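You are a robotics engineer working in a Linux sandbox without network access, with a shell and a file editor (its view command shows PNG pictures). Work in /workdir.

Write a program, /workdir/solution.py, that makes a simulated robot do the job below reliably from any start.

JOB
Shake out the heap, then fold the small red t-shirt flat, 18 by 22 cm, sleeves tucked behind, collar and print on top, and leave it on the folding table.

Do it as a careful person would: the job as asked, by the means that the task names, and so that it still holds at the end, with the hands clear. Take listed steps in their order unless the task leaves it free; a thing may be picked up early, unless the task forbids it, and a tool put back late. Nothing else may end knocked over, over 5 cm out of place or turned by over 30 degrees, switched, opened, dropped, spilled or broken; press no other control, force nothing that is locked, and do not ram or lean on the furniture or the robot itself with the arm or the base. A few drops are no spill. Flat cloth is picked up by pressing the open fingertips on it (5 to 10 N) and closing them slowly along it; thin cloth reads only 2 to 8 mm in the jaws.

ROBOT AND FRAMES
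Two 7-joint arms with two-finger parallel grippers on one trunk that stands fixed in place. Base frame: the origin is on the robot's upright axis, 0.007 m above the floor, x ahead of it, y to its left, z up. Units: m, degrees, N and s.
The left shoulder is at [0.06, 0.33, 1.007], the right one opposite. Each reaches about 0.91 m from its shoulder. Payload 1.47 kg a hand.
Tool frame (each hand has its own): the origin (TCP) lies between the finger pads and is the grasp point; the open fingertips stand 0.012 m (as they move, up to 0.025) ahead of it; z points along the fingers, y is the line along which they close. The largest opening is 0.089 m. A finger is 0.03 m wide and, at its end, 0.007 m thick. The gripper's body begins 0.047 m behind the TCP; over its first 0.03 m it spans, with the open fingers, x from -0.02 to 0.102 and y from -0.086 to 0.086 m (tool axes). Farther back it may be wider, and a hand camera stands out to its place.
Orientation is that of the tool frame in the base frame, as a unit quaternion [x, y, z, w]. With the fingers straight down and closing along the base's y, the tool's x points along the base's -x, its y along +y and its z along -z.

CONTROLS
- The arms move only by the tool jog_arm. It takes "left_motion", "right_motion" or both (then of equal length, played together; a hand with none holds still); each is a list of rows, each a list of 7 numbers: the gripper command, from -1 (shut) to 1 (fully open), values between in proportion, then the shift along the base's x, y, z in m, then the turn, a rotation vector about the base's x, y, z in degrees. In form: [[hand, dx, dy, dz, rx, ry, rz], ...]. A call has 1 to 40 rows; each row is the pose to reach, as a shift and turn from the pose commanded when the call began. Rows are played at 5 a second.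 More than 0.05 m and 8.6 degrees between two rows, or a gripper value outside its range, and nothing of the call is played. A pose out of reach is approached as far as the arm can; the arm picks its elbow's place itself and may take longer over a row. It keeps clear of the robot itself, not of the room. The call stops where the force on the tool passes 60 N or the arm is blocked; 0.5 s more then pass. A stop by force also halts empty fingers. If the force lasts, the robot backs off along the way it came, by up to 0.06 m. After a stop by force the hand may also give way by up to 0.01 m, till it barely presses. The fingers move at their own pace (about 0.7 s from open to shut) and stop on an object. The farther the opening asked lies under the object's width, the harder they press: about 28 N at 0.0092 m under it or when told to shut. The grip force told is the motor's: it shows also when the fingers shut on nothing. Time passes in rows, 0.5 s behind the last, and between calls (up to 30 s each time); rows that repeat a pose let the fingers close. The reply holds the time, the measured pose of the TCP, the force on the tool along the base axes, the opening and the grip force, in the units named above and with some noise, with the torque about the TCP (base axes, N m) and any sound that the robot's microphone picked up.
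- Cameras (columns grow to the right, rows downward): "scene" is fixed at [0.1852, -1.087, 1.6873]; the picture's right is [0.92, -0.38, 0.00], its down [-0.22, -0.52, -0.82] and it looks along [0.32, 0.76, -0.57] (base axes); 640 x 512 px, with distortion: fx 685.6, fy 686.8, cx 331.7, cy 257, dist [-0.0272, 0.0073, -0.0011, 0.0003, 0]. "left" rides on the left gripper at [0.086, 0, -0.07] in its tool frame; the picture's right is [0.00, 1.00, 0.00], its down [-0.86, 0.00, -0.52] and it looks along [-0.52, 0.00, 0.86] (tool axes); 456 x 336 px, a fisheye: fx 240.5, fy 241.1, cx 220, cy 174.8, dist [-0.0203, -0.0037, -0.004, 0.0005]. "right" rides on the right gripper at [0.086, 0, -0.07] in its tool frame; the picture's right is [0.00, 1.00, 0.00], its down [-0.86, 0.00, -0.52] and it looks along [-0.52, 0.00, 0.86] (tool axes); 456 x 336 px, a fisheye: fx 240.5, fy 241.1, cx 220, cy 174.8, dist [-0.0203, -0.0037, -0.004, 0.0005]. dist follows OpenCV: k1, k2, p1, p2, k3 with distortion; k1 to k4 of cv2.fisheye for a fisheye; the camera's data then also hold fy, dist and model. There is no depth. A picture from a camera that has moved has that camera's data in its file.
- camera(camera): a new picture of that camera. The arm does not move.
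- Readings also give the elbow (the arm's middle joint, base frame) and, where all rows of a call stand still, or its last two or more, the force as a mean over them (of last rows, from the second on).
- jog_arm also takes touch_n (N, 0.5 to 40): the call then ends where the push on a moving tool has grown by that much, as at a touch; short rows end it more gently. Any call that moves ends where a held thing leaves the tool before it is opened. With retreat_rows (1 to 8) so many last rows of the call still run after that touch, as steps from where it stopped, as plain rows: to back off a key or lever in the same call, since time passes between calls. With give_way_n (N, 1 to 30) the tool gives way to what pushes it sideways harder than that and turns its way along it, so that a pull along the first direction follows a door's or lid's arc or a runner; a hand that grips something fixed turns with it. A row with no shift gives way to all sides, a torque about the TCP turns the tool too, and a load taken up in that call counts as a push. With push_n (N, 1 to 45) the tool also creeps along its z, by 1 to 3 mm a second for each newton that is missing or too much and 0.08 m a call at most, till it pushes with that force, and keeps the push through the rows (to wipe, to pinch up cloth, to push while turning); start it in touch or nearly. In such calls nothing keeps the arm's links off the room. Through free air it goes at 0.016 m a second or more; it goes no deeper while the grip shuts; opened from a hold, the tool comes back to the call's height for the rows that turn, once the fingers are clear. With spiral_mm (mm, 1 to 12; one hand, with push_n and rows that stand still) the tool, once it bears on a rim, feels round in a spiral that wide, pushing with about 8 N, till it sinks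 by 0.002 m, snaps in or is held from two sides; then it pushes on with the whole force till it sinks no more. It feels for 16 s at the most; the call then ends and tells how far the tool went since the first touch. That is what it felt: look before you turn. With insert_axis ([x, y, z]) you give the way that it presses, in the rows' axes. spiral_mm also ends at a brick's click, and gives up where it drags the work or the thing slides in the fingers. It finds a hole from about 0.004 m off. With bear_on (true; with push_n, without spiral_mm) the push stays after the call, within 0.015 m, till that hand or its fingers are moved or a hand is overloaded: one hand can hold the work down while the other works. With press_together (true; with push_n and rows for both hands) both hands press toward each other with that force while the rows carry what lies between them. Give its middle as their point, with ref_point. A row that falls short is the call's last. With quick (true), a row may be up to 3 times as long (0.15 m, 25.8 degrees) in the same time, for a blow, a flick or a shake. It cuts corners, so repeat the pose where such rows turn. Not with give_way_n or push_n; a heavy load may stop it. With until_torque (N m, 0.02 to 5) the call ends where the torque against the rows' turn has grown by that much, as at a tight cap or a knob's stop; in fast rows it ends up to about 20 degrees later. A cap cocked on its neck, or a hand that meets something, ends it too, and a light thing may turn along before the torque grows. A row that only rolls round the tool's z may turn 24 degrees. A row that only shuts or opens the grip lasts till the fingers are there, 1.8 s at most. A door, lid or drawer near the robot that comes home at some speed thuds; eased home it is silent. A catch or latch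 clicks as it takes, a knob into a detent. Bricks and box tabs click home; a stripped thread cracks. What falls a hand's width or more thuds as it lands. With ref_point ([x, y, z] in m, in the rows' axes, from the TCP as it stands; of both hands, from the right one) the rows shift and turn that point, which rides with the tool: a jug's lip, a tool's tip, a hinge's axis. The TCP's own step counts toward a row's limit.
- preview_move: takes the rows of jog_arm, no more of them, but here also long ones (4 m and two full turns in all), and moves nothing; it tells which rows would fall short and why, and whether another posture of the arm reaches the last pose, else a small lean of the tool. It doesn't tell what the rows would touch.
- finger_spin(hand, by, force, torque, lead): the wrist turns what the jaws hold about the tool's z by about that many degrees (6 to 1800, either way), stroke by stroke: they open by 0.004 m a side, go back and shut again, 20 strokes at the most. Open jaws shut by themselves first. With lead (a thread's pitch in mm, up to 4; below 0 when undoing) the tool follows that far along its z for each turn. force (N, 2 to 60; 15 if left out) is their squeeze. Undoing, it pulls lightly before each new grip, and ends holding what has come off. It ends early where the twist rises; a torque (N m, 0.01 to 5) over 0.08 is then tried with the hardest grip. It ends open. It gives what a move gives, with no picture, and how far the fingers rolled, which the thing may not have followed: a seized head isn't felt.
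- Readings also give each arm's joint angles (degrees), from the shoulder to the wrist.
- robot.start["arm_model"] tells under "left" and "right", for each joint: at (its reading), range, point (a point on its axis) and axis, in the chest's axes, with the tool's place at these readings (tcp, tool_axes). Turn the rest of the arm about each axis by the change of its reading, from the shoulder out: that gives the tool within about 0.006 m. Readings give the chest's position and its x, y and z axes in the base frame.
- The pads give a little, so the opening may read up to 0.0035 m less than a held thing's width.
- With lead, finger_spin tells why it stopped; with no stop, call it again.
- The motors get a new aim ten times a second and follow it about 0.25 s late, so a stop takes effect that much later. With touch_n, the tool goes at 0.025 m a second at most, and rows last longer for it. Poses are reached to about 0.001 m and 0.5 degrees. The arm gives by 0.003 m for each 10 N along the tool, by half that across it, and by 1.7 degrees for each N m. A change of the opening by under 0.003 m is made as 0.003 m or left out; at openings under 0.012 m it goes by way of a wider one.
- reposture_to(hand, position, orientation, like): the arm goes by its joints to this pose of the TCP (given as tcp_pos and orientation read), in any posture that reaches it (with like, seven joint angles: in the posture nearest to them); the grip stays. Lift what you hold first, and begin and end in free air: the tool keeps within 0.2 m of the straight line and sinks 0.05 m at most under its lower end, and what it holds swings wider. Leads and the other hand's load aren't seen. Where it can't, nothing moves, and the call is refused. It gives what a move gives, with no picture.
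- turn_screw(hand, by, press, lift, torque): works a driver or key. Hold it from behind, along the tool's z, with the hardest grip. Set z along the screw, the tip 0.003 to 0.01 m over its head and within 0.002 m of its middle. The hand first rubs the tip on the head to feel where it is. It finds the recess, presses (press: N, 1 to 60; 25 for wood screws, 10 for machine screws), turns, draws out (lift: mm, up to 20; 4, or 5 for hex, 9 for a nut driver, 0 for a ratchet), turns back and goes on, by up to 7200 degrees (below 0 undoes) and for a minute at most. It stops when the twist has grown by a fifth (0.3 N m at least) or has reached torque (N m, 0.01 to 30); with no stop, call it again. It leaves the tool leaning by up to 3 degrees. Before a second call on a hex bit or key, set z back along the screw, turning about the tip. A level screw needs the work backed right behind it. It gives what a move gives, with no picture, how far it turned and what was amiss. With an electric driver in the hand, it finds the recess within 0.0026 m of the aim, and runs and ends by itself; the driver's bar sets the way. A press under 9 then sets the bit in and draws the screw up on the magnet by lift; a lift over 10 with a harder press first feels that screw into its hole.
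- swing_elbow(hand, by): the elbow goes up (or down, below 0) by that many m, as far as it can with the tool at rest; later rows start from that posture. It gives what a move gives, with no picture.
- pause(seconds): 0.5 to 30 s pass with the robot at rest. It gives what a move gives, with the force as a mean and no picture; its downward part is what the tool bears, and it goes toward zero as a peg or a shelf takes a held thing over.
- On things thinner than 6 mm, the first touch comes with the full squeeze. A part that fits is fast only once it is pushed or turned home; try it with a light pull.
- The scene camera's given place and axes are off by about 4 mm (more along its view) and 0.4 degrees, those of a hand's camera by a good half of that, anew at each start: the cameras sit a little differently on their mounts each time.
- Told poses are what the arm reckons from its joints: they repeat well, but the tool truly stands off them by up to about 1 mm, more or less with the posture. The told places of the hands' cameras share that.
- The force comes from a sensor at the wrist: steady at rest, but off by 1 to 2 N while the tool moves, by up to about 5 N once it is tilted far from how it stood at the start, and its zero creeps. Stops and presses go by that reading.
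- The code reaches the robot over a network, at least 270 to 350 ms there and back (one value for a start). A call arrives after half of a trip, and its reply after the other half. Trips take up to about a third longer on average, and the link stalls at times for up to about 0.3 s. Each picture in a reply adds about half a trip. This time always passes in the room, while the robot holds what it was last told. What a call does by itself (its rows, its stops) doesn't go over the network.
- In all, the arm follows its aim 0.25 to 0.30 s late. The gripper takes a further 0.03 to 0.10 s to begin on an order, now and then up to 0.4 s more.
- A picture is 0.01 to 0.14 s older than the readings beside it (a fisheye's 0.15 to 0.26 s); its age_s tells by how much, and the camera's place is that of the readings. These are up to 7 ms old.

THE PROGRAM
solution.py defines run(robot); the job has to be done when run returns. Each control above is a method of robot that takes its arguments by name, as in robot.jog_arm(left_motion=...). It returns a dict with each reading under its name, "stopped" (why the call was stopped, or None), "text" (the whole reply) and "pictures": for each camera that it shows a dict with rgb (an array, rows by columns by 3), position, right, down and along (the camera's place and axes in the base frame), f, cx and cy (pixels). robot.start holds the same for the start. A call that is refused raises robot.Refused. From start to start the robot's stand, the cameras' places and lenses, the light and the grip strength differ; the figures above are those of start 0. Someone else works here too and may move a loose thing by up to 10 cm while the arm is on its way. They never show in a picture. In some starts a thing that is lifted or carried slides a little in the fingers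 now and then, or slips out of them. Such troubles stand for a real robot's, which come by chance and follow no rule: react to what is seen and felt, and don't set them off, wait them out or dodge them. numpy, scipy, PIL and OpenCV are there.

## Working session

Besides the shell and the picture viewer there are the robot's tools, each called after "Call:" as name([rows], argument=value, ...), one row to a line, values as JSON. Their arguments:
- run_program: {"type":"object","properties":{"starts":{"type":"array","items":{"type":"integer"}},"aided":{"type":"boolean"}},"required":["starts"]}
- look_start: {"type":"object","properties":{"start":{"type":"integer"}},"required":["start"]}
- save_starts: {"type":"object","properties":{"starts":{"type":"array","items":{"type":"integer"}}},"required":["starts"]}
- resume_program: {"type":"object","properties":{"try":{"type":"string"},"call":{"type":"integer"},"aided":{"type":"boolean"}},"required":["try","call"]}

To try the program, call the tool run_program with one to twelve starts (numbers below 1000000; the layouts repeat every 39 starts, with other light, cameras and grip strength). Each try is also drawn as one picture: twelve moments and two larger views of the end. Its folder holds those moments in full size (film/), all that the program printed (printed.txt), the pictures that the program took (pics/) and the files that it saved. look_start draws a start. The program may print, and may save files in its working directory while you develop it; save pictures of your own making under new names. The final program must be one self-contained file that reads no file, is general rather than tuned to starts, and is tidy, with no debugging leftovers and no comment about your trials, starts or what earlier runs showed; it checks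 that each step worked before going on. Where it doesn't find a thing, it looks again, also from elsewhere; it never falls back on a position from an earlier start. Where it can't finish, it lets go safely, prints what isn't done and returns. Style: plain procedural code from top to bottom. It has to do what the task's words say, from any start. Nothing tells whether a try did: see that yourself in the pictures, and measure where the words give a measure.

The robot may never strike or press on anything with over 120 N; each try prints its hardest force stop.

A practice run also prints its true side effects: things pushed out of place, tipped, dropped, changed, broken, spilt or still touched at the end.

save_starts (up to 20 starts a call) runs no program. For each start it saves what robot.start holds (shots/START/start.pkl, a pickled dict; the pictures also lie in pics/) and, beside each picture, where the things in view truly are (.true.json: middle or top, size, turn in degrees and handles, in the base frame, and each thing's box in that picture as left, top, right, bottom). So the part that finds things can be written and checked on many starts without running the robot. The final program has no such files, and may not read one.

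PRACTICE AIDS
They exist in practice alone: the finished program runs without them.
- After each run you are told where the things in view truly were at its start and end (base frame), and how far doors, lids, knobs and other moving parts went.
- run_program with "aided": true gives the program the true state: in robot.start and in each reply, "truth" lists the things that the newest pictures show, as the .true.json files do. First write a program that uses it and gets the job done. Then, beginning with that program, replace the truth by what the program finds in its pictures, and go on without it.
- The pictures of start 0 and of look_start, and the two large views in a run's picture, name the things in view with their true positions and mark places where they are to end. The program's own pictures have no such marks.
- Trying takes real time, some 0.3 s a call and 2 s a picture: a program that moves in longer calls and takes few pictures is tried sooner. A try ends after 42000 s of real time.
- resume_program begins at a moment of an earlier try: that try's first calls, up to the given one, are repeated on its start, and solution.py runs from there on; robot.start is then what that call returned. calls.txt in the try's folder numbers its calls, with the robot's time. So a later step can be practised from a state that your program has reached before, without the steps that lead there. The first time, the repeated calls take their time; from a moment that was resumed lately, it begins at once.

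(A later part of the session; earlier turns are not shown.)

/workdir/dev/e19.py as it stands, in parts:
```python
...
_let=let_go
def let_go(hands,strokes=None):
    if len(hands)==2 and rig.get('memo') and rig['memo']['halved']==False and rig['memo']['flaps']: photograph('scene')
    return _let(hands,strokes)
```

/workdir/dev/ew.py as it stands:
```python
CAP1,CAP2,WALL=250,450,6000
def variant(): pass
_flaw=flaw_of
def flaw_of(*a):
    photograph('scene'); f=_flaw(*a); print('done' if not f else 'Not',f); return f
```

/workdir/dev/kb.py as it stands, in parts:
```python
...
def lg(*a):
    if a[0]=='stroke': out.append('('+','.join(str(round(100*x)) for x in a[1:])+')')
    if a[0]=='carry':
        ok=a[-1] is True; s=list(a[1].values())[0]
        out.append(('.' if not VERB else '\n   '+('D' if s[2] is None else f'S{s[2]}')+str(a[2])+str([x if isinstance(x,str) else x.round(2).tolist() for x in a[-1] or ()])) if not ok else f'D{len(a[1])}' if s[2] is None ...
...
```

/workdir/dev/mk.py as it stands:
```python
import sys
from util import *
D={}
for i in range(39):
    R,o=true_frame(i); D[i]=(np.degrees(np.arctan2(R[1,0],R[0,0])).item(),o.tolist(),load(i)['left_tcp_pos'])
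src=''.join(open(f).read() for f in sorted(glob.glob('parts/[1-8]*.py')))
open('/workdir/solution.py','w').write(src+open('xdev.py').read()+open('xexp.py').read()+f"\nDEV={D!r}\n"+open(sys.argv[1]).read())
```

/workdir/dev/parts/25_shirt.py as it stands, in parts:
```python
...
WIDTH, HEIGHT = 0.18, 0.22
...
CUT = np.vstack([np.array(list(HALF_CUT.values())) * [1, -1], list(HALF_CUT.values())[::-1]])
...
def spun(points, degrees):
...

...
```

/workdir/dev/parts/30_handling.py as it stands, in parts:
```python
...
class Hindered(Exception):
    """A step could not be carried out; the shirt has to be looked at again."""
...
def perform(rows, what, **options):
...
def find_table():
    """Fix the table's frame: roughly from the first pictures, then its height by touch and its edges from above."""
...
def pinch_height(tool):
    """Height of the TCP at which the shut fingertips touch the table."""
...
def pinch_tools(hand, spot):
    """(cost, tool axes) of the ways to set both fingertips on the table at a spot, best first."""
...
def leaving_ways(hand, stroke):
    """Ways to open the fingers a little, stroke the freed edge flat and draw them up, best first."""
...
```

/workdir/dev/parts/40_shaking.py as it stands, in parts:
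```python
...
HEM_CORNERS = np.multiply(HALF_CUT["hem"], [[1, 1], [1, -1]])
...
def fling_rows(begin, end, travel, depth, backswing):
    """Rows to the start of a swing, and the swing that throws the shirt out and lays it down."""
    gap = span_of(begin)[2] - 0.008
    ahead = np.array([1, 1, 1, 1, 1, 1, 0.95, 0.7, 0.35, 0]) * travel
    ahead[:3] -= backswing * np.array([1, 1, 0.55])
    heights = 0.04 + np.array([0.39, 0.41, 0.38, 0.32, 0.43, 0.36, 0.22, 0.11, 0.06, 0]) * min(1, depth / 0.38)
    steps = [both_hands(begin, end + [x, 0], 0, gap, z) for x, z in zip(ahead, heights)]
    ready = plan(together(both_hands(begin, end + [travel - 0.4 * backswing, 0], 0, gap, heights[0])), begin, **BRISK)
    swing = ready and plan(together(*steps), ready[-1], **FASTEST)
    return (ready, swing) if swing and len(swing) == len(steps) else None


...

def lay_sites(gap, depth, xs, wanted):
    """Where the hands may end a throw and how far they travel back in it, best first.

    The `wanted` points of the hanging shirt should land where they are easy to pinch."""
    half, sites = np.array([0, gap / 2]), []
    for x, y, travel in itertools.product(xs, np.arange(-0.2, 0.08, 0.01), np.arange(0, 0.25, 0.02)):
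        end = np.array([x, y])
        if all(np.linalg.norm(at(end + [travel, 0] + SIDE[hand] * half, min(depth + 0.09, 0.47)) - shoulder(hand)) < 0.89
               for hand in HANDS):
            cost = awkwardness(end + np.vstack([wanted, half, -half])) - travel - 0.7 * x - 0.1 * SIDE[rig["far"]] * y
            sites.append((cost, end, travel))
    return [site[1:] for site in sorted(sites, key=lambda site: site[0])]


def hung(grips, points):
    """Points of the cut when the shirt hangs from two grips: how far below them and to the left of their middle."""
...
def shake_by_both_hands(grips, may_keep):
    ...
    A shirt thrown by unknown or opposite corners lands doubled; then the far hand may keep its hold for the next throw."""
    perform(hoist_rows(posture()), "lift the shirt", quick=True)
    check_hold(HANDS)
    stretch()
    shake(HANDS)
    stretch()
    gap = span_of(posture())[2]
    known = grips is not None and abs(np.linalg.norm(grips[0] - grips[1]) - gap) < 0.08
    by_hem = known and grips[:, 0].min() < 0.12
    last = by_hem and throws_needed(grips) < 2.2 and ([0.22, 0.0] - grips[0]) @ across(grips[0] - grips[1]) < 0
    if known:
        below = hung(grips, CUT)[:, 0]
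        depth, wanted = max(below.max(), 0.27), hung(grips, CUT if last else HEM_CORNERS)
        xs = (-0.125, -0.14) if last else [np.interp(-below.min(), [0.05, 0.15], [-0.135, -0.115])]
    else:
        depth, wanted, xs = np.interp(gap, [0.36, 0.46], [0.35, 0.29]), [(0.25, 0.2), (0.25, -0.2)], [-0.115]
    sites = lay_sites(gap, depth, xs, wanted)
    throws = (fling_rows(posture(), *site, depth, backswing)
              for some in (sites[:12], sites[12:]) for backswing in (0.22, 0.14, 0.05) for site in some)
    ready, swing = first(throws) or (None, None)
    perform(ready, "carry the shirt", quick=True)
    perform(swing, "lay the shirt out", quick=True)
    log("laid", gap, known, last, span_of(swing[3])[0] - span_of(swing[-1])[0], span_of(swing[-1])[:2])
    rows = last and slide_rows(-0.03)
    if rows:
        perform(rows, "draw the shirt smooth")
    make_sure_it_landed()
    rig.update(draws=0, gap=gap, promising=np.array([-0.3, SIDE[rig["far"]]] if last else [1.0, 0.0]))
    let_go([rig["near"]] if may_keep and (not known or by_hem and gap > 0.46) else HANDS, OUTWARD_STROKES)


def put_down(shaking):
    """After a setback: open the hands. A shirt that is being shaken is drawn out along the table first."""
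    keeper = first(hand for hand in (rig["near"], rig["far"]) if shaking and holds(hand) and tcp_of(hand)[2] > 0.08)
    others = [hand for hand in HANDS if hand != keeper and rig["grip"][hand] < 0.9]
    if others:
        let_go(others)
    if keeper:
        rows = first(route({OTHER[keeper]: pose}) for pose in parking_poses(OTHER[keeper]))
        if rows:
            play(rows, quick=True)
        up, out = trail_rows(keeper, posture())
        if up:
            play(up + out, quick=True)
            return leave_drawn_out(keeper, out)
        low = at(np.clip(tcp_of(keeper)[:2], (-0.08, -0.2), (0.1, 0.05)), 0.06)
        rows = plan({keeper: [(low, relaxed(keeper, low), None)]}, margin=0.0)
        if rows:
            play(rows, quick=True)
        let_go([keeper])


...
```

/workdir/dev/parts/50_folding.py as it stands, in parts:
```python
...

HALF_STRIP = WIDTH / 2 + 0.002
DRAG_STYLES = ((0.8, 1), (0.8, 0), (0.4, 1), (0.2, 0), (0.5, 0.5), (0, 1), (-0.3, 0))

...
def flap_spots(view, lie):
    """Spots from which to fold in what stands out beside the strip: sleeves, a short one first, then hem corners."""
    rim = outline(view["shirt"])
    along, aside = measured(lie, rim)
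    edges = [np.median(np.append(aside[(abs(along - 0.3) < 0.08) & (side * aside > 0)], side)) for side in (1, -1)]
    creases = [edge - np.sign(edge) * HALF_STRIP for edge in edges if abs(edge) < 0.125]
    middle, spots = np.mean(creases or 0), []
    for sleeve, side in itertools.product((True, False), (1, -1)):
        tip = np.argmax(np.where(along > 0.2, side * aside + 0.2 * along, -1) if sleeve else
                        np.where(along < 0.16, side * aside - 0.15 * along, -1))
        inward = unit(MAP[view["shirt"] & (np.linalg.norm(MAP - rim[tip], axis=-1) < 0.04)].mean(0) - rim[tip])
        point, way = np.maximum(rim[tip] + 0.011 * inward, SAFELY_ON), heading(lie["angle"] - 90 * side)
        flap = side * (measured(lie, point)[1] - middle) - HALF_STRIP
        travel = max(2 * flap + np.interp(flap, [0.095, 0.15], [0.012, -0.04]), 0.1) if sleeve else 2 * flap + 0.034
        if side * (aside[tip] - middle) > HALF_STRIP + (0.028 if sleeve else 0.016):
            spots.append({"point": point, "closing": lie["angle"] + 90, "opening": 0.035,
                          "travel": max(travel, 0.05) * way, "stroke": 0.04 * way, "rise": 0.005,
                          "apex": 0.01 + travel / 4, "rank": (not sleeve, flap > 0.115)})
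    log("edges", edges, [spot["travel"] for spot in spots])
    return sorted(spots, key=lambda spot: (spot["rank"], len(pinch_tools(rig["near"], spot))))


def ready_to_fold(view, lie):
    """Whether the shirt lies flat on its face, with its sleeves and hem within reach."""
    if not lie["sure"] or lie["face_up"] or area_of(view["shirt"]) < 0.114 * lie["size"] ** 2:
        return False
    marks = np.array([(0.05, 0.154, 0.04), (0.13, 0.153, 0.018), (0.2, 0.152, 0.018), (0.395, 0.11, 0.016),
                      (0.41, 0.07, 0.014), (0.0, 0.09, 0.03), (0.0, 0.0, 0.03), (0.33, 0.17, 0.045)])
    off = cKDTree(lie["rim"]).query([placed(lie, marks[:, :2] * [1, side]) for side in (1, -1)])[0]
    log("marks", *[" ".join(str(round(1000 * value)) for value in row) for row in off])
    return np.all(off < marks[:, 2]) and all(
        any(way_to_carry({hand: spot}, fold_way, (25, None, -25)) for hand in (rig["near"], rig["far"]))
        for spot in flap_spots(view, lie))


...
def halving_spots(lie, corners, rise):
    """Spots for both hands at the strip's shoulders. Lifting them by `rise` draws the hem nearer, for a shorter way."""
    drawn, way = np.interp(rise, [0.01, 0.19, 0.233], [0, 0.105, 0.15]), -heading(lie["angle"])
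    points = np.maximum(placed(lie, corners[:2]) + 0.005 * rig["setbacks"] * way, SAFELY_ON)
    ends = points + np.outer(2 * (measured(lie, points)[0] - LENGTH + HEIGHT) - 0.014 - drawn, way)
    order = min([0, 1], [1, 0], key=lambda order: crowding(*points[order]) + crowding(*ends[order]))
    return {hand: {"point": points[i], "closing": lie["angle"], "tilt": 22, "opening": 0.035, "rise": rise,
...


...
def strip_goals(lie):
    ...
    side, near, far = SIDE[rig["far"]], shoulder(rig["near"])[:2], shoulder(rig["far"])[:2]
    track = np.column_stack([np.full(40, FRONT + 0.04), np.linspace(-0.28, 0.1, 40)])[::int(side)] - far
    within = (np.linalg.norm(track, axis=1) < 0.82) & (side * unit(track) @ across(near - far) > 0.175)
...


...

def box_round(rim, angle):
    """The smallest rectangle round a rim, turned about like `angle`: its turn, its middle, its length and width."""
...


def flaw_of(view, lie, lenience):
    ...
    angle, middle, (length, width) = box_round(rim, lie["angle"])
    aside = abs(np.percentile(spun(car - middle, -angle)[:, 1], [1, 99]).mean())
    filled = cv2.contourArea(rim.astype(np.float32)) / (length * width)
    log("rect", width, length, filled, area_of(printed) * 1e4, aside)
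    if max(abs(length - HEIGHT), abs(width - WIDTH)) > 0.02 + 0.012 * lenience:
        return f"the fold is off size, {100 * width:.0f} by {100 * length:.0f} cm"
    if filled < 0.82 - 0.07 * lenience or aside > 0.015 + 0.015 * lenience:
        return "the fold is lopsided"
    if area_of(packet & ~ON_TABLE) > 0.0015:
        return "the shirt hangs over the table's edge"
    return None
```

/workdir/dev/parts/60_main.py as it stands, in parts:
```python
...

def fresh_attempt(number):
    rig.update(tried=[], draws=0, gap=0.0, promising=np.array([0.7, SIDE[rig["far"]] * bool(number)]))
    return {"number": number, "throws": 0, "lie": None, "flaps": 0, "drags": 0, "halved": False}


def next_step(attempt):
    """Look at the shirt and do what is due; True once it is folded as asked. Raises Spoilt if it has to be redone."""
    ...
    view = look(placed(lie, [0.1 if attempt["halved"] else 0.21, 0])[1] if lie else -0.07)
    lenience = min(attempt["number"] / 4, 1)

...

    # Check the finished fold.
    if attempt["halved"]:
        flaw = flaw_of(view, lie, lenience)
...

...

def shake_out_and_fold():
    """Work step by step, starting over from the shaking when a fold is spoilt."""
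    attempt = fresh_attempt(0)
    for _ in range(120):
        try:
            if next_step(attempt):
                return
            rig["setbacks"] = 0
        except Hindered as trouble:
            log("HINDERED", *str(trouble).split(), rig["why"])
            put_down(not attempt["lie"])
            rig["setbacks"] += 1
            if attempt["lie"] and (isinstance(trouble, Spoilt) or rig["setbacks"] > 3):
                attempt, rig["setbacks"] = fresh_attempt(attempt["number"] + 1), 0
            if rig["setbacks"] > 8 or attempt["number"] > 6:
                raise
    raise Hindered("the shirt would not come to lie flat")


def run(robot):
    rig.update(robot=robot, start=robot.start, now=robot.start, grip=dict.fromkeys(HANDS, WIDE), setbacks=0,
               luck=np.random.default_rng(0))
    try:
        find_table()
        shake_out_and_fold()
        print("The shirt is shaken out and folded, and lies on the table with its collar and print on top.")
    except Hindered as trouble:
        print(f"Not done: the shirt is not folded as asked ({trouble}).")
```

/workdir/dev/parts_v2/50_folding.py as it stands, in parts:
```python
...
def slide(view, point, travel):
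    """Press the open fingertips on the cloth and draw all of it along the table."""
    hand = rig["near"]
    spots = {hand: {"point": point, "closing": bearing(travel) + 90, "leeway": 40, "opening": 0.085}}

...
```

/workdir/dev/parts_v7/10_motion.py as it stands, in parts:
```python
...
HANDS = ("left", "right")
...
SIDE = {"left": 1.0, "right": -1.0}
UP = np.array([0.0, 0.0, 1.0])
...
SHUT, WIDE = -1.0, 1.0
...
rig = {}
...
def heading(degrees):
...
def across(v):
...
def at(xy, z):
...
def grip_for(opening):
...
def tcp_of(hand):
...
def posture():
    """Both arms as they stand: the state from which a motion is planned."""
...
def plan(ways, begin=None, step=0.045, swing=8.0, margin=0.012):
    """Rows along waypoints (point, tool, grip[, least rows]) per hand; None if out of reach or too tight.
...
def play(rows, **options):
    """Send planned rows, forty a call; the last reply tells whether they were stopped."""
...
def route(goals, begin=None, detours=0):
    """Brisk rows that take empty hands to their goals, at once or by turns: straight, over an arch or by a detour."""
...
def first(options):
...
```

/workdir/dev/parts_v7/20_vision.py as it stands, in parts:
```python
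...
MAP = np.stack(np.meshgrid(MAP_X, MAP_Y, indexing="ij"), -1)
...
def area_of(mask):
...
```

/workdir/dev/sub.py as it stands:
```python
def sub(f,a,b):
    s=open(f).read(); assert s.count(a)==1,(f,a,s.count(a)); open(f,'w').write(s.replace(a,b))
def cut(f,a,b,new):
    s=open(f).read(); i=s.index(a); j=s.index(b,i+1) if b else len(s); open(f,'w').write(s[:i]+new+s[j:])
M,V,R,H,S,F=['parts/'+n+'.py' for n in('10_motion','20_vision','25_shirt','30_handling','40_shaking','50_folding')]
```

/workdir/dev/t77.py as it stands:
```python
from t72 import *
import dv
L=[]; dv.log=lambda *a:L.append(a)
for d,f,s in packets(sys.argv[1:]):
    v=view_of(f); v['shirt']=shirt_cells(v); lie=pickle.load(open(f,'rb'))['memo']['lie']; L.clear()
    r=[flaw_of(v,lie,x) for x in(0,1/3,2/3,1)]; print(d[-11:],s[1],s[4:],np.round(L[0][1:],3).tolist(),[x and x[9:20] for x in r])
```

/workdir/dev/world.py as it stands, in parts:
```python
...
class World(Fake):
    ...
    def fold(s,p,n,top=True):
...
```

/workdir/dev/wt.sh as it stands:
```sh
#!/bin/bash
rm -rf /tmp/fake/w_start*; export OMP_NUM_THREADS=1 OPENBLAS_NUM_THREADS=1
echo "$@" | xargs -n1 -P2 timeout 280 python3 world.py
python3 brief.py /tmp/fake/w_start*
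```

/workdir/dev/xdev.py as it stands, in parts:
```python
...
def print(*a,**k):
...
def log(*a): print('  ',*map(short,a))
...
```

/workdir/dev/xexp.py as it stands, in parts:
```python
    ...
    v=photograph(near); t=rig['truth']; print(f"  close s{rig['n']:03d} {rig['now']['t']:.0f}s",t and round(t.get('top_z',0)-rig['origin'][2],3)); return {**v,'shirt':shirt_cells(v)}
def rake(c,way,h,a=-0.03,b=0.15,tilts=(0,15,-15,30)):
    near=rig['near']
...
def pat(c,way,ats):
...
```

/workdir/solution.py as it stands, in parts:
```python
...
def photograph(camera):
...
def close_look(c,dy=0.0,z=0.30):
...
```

View /workdir/pics/a.png

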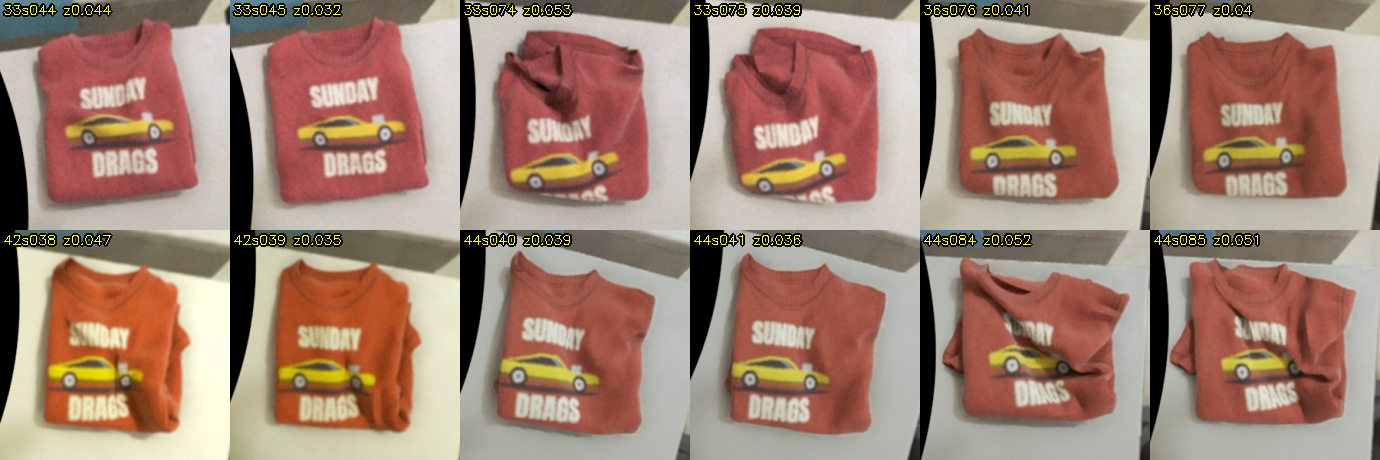

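```bash
cd /workdir/dev; for s in 33 34 35 36 37 38 42 44 50 98; do awk -v s=$s '/^==/{o=$4} /^   lie/{a=$(NF);z=$(NF-2);an=$5} /marks/{$1="";m=$0;p=1;next} p&&/tracked/{print s,o,"ang",int(an),"size",z,"area",a,m,"FOLD";p=0} p&&/pair|single/{print s,o,"ang",int(an),"size",z,"area",a,m;p=0} /rect/{print "      ->",$0}' ../runs/028_start$s/log.txt; done
```

```text
33 0.82 ang 75 size 0.979 area 0.123  7 4 18 26 3 10 2 32 8 3 1 1 4 16 2 28
33 0.82 ang 77 size 0.970 area 0.123  5 6 16 13 2 3 15 19 2 2 2 3 2 16 15 30 FOLD
      ->    rect 0.200 0.228 0.880 98.920 0.006
33 0.88 ang 0 size 0.980 area 0.131  8 2 4 3 5 5 10 30 14 1 0 11 9 17 10 25 FOLD
      ->    rect 0.190 0.223 0.855 69.160 0.010
34 0.92 ang 0 size 0.989 area 0.133  22 6 2 2 3 6 2 29 1 1 6 4 2 21 2 23 FOLD
      ->    rect 0.201 0.226 0.880 94.160 0.008
34 0.91 ang 4 size 1.000 area 0.132  2 3 4 3 2 27 11 23 2 2 4 1 1 7 11 29 FOLD
      ->    rect 0.201 0.239 0.911 92.120 0.006
35 0.95 ang -85 size 1.008 area 0.141  4 3 3 1 2 4 1 33 2 4 6 6 3 5 1 27 FOLD
      ->    rect 0.192 0.205 0.822 71.240 0.003
35 0.86 ang -6 size 1.002 area 0.128  2 1 4 7 4 17 18 18 4 1 4 2 1 20 18 28 FOLD
      ->    rect 0.206 0.227 0.898 102.080 0.000
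36 0.71 ang 11 size 0.939 area 0.103  17 4 5 0 1 49 38 13 9 11 1 5 2 27 38 18
36 0.75 ang 9 size 0.970 area 0.110  18 3 1 1 4 56 47 19 5 1 3 4 3 36 47 29
36 0.85 ang 92 size 1.009 area 0.124  42 24 20 2 1 20 0 37 0 2 4 5 5 1 0 30
36 0.74 ang 2 size 0.952 area 0.108  3 7 18 1 2 5 4 4 3 2 0 14 13 3 4 29 FOLD
36 0.92 ang 0 size 1.002 area 0.135  1 3 1 2 2 4 1 7 4 3 4 2 1 3 1 28 FOLD
      ->    rect 0.202 0.214 0.837 71.240 0.015
37 0.92 ang -1 size 1.006 area 0.136  3 4 6 2 2 19 24 29 4 3 5 3 1 26 24 21 FOLD
      ->    rect 0.198 0.214 0.859 70.360 0.003
37 0.94 ang -84 size 1.009 area 0.140  5 6 4 2 2 3 2 35 3 3 7 5 4 3 2 31 FOLD
      ->    rect 0.186 0.225 0.883 98.960 0.015
42 0.85 ang 0 size 0.992 area 0.122  1 1 2 1 1 36 39 8 2 1 5 3 3 40 39 29
42 0.87 ang -5 size 0.988 area 0.127  2 2 2 3 2 0 2 9 11 1 2 2 1 4 2 15 FOLD
      ->    rect 0.185 0.216 0.894 94.920 0.023
44 0.9 ang -78 size 0.965 area 0.134  5 4 2 8 2 16 9 28 20 23 27 2 2 1 9 39
44 0.97 ang -2 size 1.023 area 0.144  2 2 5 1 1 2 3 31 0 3 5 6 4 2 3 34 FOLD
      ->    rect 0.194 0.218 0.863 97.680 0.022
44 0.77 ang 4 size 0.945 area 0.114  3 2 11 1 2 1 3 14 1 4 4 6 17 2 3 15
44 0.82 ang 4 size 0.980 area 0.122  2 3 3 6 1 3 3 1 4 2 2 2 3 8 3 4 FOLD
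      ->    rect 0.230 0.202 0.821 71.320 0.009
50 0.83 ang -80 size 0.999 area 0.121  30 6 4 4 6 6 23 33 3 2 1 46 45 17 23 7
50 0.84 ang -79 size 0.999 area 0.123  4 2 6 13 20 1 1 31 1 1 4 67 75 5 1 17
50 0.79 ang 4 size 0.972 area 0.116  2 2 17 6 4 23 21 43 0 2 5 1 5 4 21 20 FOLD
      ->    rect 0.199 0.208 0.870 77.440 0.010
98 0.84 ang 70 size 0.982 area 0.123  29 2 7 26 19 8 6 6 1 2 4 16 19 4 6 25
```

```bash
cd /workdir/dev; cp -r parts parts_v8; cat > p3.py <<'EOF'
from sub import *
G='parts/60_main.py'
sub(S,'''    ahead = np.array([1, 1, 1, 1, 1, 1, 0.95, 0.7, 0.35, 0]) * travel
''','''    ahead = np.minimum([0.24] * 6 + [0.23, 0.17, 0.11, 0.06, 0], travel)
''')
sub(S,'0.22, 0.11, 0.06, 0]) *','0.22, 0.11, 0.05, 0.01, 0]) *')
cut(S,'    by_hem = known and','    sites = lay_sites','''    by_hem = known and grips[:, 0].min() < 0.12
    by_edge = hung(grips, CUT)[:, 0].min() > -0.07 if known else gap < 0.39
    last = by_hem and by_edge and ([0.22, 0.0] - grips[0]) @ across(grips[0] - grips[1]) < 0
    if known:
        depth, wanted = max(hung(grips, CUT)[:, 0].max(), 0.27), hung(grips, CUT if last else HEM_CORNERS)
    else:
        depth, wanted = np.interp(gap, [0.38, 0.46], [0.38, 0.29]), [(0.25, 0.2), (0.25, -0.2)]
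''')
sub(S,'lay_sites(gap, depth, xs, wanted)\n    throws','lay_sites(gap, depth, (-0.125, -0.14) if by_edge else (-0.115,), wanted)\n    throws')
sub(S,'rows = last and slide_rows','rows = by_edge and slide_rows')
sub(F,'HALF_STRIP = WIDTH / 2 + 0.002','HALF_STRIP = WIDTH / 2 - 0.004')
sub(F,'(0.028 if sleeve else 0.016)','(0.033 if sleeve else 0.02)')
sub(F,'- 0.014 - drawn','- 0.018 - drawn')
sub(F,'< 0.114 * lie["size"] ** 2:','< 0.116:')
sub(F,'''    return np.all(off < marks[:, 2]) and all(''','''    sleeve_out = off[:, -1].max() > 0.018
    return np.all(off < marks[:, 2]) and sleeve_out and all(''')
sub(F,'np.linspace(-0.28, 0.1, 40)','np.linspace(-0.28, 0.135, 40)')
sub(F,'''    aside = abs(np.percentile(spun(car - middle, -angle)[:, 1], [1, 99]).mean())
''','''    car = spun(car - middle, -angle)
    aside, slant = abs(np.percentile(car[:, 1], [1, 99]).mean()), abs(np.polyfit(car[:, 1], car[:, 0], 1)[0])
''')
sub(F,'area_of(printed) * 1e4, aside)','area_of(printed) * 1e4, aside, slant)')
sub(F,'aside > 0.015 + 0.015 * lenience:','aside > 0.018 + 0.012 * lenience or slant > 0.15 + 0.1 * lenience:')
sub(F,'def box_round','''def pat(point, closing):
    """Press lightly on the folded shirt with the open fingertips, if the near hand can get there."""
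    hand, rows = rig["near"], None
    for _, tool in pinch_tools(hand, {"point": point, "closing": closing})[:8]:
        on_table = pinch_height(tool) + 0.0125 * tool[2, 2]
        over = route({hand: (at(point, 0.1), tool, WIDE)})
        rows = over and plan({hand: [(at(point, on_table + 0.035), None, None, 2)]}, over[-1])
        if rows:
            perform(over + rows, "reach the folded shirt", quick=True)
            perform(plan({hand: [(at(point, on_table), None, None)]}, step=0.005, margin=0), "pat the fold", touch_n=4)
            return let_go([hand])
    log("no pat", point, rig["why"])
    return None


def box_round''')
sub(F,'hand, rows = rig["near"], None','hand = rig["near"]')
sub(G,'"halved": False}','"halved": False, "patted": False}')
sub(G,'''    # Check the finished fold.
''','''    # Pat the finished fold flat and check it.
    if attempt["halved"] and not attempt["patted"]:
        attempt["patted"] = True
        for along in (0.07, 0.02, -0.03, -0.075):
            pat(MAP[view["shirt"]].mean(0) + along * heading(lie["angle"]), lie["angle"] + 90)
        return False
''')
sub(G,'lenience = min(attempt["number"] / 4, 1)','lenience = min(1.4 * time_used(), 1)')
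sub(G,'def fresh_attempt','''def time_used():
    """The share of the time allowed for the job that has passed."""
    return (rig["now"]["t"] - rig["start"]["t"]) / TIME_ALLOWED


def fresh_attempt''')
sub(G,'the job\n\ndef time_used','the job\n\nTIME_ALLOWED = 3300\n\n\ndef time_used')
cut(G,'def shake_out_and_fold',None,'''def shake_out_and_fold():
    """Work step by step, starting over from the shaking when a fold is spoilt."""
    attempt = fresh_attempt(0)
    while attempt["lie"] or time_used() < 1:
        try:
            if next_step(attempt):
                return
            rig["setbacks"] = 0
        except Hindered as trouble:
            log("HINDERED", *str(trouble).split(), rig["why"])
            put_down(not attempt["lie"])
            rig["setbacks"] += 1
            start_over = attempt["lie"] and (isinstance(trouble, Spoilt) or rig["setbacks"] > 4)
            if rig["setbacks"] > 10 or start_over and time_used() > 0.85:
                raise
            if start_over:
                attempt, rig["setbacks"] = fresh_attempt(SIDE[rig["far"]]), 0
    raise Hindered("it would not come to lie flat")


def run(robot):
    rig.update(robot=robot, start=robot.start, now=robot.start, grip=dict.fromkeys(HANDS, WIDE), setbacks=0,
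               luck=np.random.default_rng(0))
    try:
        find_table()
        shake_out_and_fold()
        print("The shirt is shaken out and folded, and lies on the table with its collar and print on top.")
    except (Hindered, robot.Refused) as trouble:
        for hand in HANDS:
            if rig["grip"][hand] == SHUT:
                play(leaving_rows([hand]))
        print(f"Not done: the shirt is not folded as asked ({trouble}).")
''')
sub(G,'''def fresh_attempt(number):
''','''def fresh_attempt(side):
    """The state in which the work on a heap begins; its first corner is sought at the back and toward `side`."""
''')
sub(G,'SIDE[rig["far"]] * bool(number)]','side]')
sub(G,'{"number": number, "throws"','{"throws"')
cut(H,'def let_go',None,'''def leaving_rows(hands, strokes=None):
    """Rows that release the cloth; `strokes` tells for each hand which way its edge has to fall."""
    ways = {hand: leaving_ways(hand, strokes[hand] if strokes else np.zeros(2)) for hand in hands}
    picks, state = sorted(itertools.product(*[range(len(some)) for some in ways.values()]), key=sum), posture()
    rows = first(plan({hand: ways[hand][i] for hand, i in zip(hands, pick)}, margin=0.0) for pick in picks)
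    if strokes: log("stroke", *[np.linalg.norm((rows[-3][hand]["point"] - tcp_of(hand))[:2]) for hand in hands if rows])
    return rows or [{"moving": hands, **{hand: {**state[hand], "point": tcp_of(hand) + rise * UP, "grip": grip_for(0.03)}
                                         for hand in hands}} for rise in (0, 0, 0.02, 0.04)]


def let_go(hands, strokes=None):
    perform(leaving_rows(hands, strokes), "let go")
''')
sub(S,'        let_go(others)','        play(leaving_rows(others))')
sub(S,'        let_go([keeper])','        play(leaving_rows([keeper]))')
EOF
python3 p3.py; python3 mk.py ew.py; python3 t77.py ../runs/028_start{33,34,35,36,37,42,44,50} | cut -c1-150; sed -i "s/^    if a\[0\]=='stroke'/    if a[0]=='goal': out.append(str((100*a[1]['hem']).round()))\n&/" kb.py; ./kb.sh 3 5 6 10 13 16 18 22 23 24 27 31 32 33 36 0; ./wt.sh 0 3 2 9 2>&1 | cut -c1-250
```

```text
028_start33 s041 ['0.044'] [0.2, 0.228, 0.88, 98.92, 0.006, 0.092] ['is off size', None, None, None]
028_start33 s071 ['0.053'] [0.19, 0.223, 0.855, 69.16, 0.01, 0.11] [None, None, None, None]
028_start34 s031 ['0.048'] [0.201, 0.226, 0.88, 94.16, 0.008, 0.102] ['is off size', None, None, None]
028_start34 s088 ['0.051'] [0.201, 0.239, 0.911, 92.12, 0.006, 0.014] ['is off size', None, None, None]
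028_start35 s034 ['0.044'] [0.192, 0.205, 0.822, 71.24, 0.003, 0.081] [None, None, None, None]
028_start35 s072 ['0.043'] [0.206, 0.227, 0.898, 102.08, 0.0, 0.077] ['is off size', 'is off size', None, None]
028_start36 s073 ['0.041'] [0.202, 0.214, 0.837, 71.24, 0.015, 0.032] ['is off size', None, None, None]
028_start37 s031 ['0.041'] [0.198, 0.214, 0.859, 70.36, 0.003, 0.05] [None, None, None, None]
028_start37 s067 ['0.043'] [0.186, 0.225, 0.883, 98.96, 0.015, 0.082] [None, None, None, None]
028_start42 s035 ['0.047'] [0.185, 0.216, 0.894, 94.92, 0.023, 0.028] ['is lopsided', 'is lopsided', None, None]
028_start44 s037 ['0.039'] [0.194, 0.218, 0.863, 97.68, 0.022, 0.082] ['is lopsided', None, None, None]
028_start44 s081 ['0.052'] [0.23, 0.202, 0.821, 71.32, 0.009, 0.043] ['is off size', 'is off size', 'is off size', 'is off size']
028_start50 s058 ['0.044'] [0.199, 0.208, 0.87, 77.44, 0.01, 0.104] [None, None, None, None]
0 -1 F(4)F(4)F(4)F(4)..[-2. 13.]D2(3,3) S0.01/45(5,4) 5s|5 40 F(4)F(4)F(4)F(4)..[ -2. -26.]D2(3,3) S0.01/45(5,5) 5s
10 44 F(4)F(4)F(4)F(4)..[ -2. -26.]D2(3,3) S0.01/45(5,5) 5s|22 47 F(4)F(4)F(4)F(4)..[ -2. -26.]D2(3,3) S0.01/45(5,5) 5s
23 47 F(4)F(4)F(4)F(4)..[ -2. -26.]D2(3,3) S0.01/45(5,5) 5s|31 47 F(4)F(4)F(4)F(4)..[ -2. -26.]D2(3,3) S0.01/45(5,5) 6s
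32 47 F(4)F(4)F(4)F(4)..[ -2. -26.]D2(3,3) S0.01/45(5,5) 5s|13 48 F(4)F(4)F(4)F(4)..[ -2. -26.]D2(3,3) S0.01/45(5,5) 4s
27 48 F(4)F(4)F(4)F(4)..[ -2. -26.]D2(3,3) S0.01/45(5,5) 5s|18 49 F(4)F(4)F(4)F(4)..[ -2. -26.]D2(3,3) S0.01/45(5,5) 5s
33 49 F(4)F(4)F(4)F(4)..[ -2. -26.].D2(3,3) S0.01/45(5,5) 6s|6 49 F(4)F(4)F(4)F(4)..[ -2. -26.]D2(3,3) S0.01/45(5,5) 5s
24 50 F(4)F(4)F(4)F(4)..[ -2. -26.].D2(3,3) S0.01/45(5,5) 6s|36 51 F(4)F(4)F(4)F(4)..[ -2. -26.].D2(3,3) S0.01/45(5,5) 6s
16 52 F(4)F(4)F(4)F(4)..[ -2. -26.]D2(3,3) S0.01/45(5,5) 5s|3 52 F(4)F(4)F(4)F(4)..[ -2. -26.].D2(3,3) S0.01/45(5,5) 6s
0 194s |.18 1s |.18 1s |.43 ?? |.74 HlTl* |.92 HlHrs |.92 Fr |.73 Fr |.51 . . SW |.51 S.010 |.26 TypeError: pat() missing 1 required positional argument: 'at
2 318s |.14 1s |.23 1s |.4 -?? |.72 TrCl* |.64 TlHl |.88 -HrCrs |.88 HrCr |.88 -HrCr |.88 HrHl |.88 HlHrs |.88 Fr |.7 Fr |.5 . . . SW |.5 . S.010 |.26 TypeError: pat() missing 1 required positional argument: 'at
3 195s |.16 1s |.21 1s |.39 --??s |.67 |.67 --ClTr |.63 HrTr |.86 Fl |.68 Fl |.48 . . SW |.48 . S.010 |.25 TypeError: pat() missing 1 required positional argument: 'at
9 191s |.21 1s |.43 ?? |.73 TlTr* |.77 TlHl |.95 |.95 HlHr |.95 Fr |.76 Fr |.52 . . SW |.52 . S.010 |.27 TypeError: pat() missing 1 required positional argument: 'at
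```

```bash
cd /workdir/dev; python3 - <<'EOF'
from sub import *
cut('xexp.py','def rake',None,'')
sub(F,'''    aside, slant = abs(np.percentile(car[:, 1], [1, 99]).mean()), abs(np.polyfit(car[:, 1], car[:, 0], 1)[0])
''','''    aside, short = abs(np.percentile(car[:, 1], [1, 99]).mean()), length / 2 - np.median(car[:, 0]) - CAR_BELOW_COLLAR
''')
sub(F,'aside, slant)','aside, short)')
sub(F,' or slant > 0.15 + 0.1 * lenience:\n        return "the fold is lopsided"\n',''':
        return "the fold is lopsided"
    if short > 0.025 + 0.025 * lenience:
        return "the collar does not lie at the end of the fold"
''')
sub(F,'DRAG_STYLES = (','CAR_BELOW_COLLAR = 0.14\nDRAG_STYLES = (')
EOF
python3 mk.py ew.py; python3 t77.py ../runs/028_start{33,34,35,36,37,42,44,50} ../runs/024_start{25,27,30,31,32} ../runs/023_start{11,19,21,8} | cut -c1-150;  ./wt.sh 0 3 11 9 2>&1 | cut -c1-250; grep -c "no pat" /tmp/fake/w_start*/log.txt
```

```text
028_start33 s041 ['0.044'] [0.2, 0.228, 0.88, 98.92, 0.006, -0.051] ['is off size', None, None, None]
028_start33 s071 ['0.053'] [0.19, 0.223, 0.855, 69.16, 0.01, -0.097] [None, None, None, None]
028_start34 s031 ['0.048'] [0.201, 0.226, 0.88, 94.16, 0.008, -0.064] ['is off size', None, None, None]
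028_start34 s088 ['0.051'] [0.201, 0.239, 0.911, 92.12, 0.006, -0.047] ['is off size', None, None, None]
028_start35 s034 ['0.044'] [0.192, 0.205, 0.822, 71.24, 0.003, -0.082] [None, None, None, None]
028_start35 s072 ['0.043'] [0.206, 0.227, 0.898, 102.08, 0.0, -0.058] ['is off size', 'is off size', None, None]
028_start36 s073 ['0.041'] [0.202, 0.214, 0.837, 71.24, 0.015, -0.081] ['is off size', None, None, None]
028_start37 s031 ['0.041'] [0.198, 0.214, 0.859, 70.36, 0.003, -0.08] [None, None, None, None]
028_start37 s067 ['0.043'] [0.186, 0.225, 0.883, 98.96, 0.015, -0.061] [None, None, None, None]
028_start42 s035 ['0.047'] [0.185, 0.216, 0.894, 94.92, 0.023, -0.066] ['is lopsided', 'is lopsided', None, None]
028_start44 s037 ['0.039'] [0.194, 0.218, 0.863, 97.68, 0.022, -0.069] ['is lopsided', None, None, None]
028_start44 s081 ['0.052'] [0.23, 0.202, 0.821, 71.32, 0.009, -0.06] ['is off size', 'is off size', 'is off size', 'is off size']
028_start50 s058 ['0.044'] [0.199, 0.208, 0.87, 77.44, 0.01, -0.077] [None, None, None, None]
024_start25 s077 ['0.04'] [0.189, 0.211, 0.87, 71.64, 0.002, -0.082] [None, None, None, None]
024_start27 s115 ['0.047'] [0.207, 0.225, 0.855, 64.36, 0.01, -0.105] ['is off size', 'is off size', None, None]
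024_start30 s076 ['0.04'] [0.196, 0.215, 0.809, 66.28, 0.001, -0.081] ['is lopsided', None, None, None]
024_start31 s066 ['0.059'] [0.186, 0.21, 0.882, 69.72, 0.006, -0.106] [None, None, None, None]
024_start32 s090 ['0.057'] [0.183, 0.221, 0.846, 62.68, 0.006, -0.096] [None, None, None, None]
023_start11 s067 ['0.048'] [0.19, 0.235, 0.849, 62.76, 0.005, -0.108] [None, None, None, None]
023_start19 s044 ['0.05'] [0.175, 0.209, 0.88, 67.96, 0.004, -0.082] [None, None, None, None]
023_start21 s030 ['0.049'] [0.201, 0.218, 0.874, 69.28, 0.013, -0.095] ['is off size', None, None, None]
023_start21 s068 ['0.065'] [50.44] [' does not l', ' does not l', ' does not l', None]
/023_start8 s036 ['0.038'] [0.196, 0.196, 0.86, 71.2, 0.009, -0.095] ['is off size', 'is off size', None, None]
/023_start8 s076 ['0.071'] [0.199, 0.196, 0.817, 61.28, 0.006, -0.09] ['is off size', None, None, None]
0 221s |.18 1s |.18 1s |.43 ?? |.74 HlTl* |.92 HlHrs |.92 Fr |.73 Fr |.51 . . SW |.51 S.010 |.26 |.26 rect 0.187 0.215 0.933 87.320 0.008 -0.060 done None The shirt is shaken out and folded, and lies on the table wi
3 222s |.16 1s |.21 1s |.39 --??s |.67 |.67 --ClTr |.63 HrTr |.86 Fl |.68 Fl |.48 . . SW |.48 . S.010 |.25 |.25 rect 0.183 0.204 0.948 83.760 0.000 -0.064 done None The shirt is shaken out and folded, and lies on the table wi
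9 220s |.21 1s |.43 ?? |.73 TlTr* |.77 TlHl |.95 |.95 HlHr |.95 Fr |.76 Fr |.52 . . SW |.52 . S.010 |.27 |.27 rect 0.186 0.216 0.976 89.360 0.012 -0.071 done None The shirt is shaken out and folded, and lies on the table wi
11 200s |.2 1s |.43 -HrNl |.62 HrHl |.87 HlHrs |.87 Fr |.7 Fr |.49 . . SW |.49 S.010 |.26 |.26 rect 0.186 0.214 0.936 82.920 0.009 -0.056 done None The shirt is shaken out and folded, and lies on the table wi
/tmp/fake/w_start0/log.txt:0
/tmp/fake/w_start11/log.txt:0
/tmp/fake/w_start3/log.txt:0
/tmp/fake/w_start9/log.txt:0
```

```bash
cd /workdir/dev; python3 - <<'EOF'
from sub import *
sub(F,'length / 2 - np.median(car[:, 0])','length / 2 + np.median(car[:, 0])')
EOF
cat > e20.py <<'EOF'
CAP1,CAP2,WALL=1500,1700,8000
def variant(): pass
_flaw=flaw_of
def flaw_of(view,lie,slack):
    photograph('scene'); f=_flaw(view,lie,0); print('done' if not f else 'Not',f)
    try: close_look(MAP[view['shirt']].mean(0))
    except Hindered as e: log('exp',*str(e).split(),rig['why'])
    return f or ('again' if time.time()-rig['w']<5500 else None)
EOF
python3 mk.py ew.py; ./wt.sh 1 5 2>&1 | cut -c1-250; python3 mk.py e20.py; python3 -m py_compile ../solution.py
```

```text
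1 203s |.21 1s |.44 HlTr |.73 HlTl* |.91 HlHrs |.91 Fr |.72 Fr |.5 . . SW |.5 S.010 |.26 |.26 rect 0.187 0.211 0.939 86.320 0.008 -0.008 done None The shirt is shaken out and folded, and lies on the table wi
5 182s |.16 1s |.46 ?? |.79 HlHr* |.94 Fl |.71 Fl |.51 . . SW |.51 S.010 !<nw look at the table (arms [-0.041, 0.165, 0.179])> !<nw look at the table (arms [-0.041, 0.165, 0.179])> |.26 !<nw look at the table (arms [-0.041, 0.165, 0.179])> !<nw look 
```

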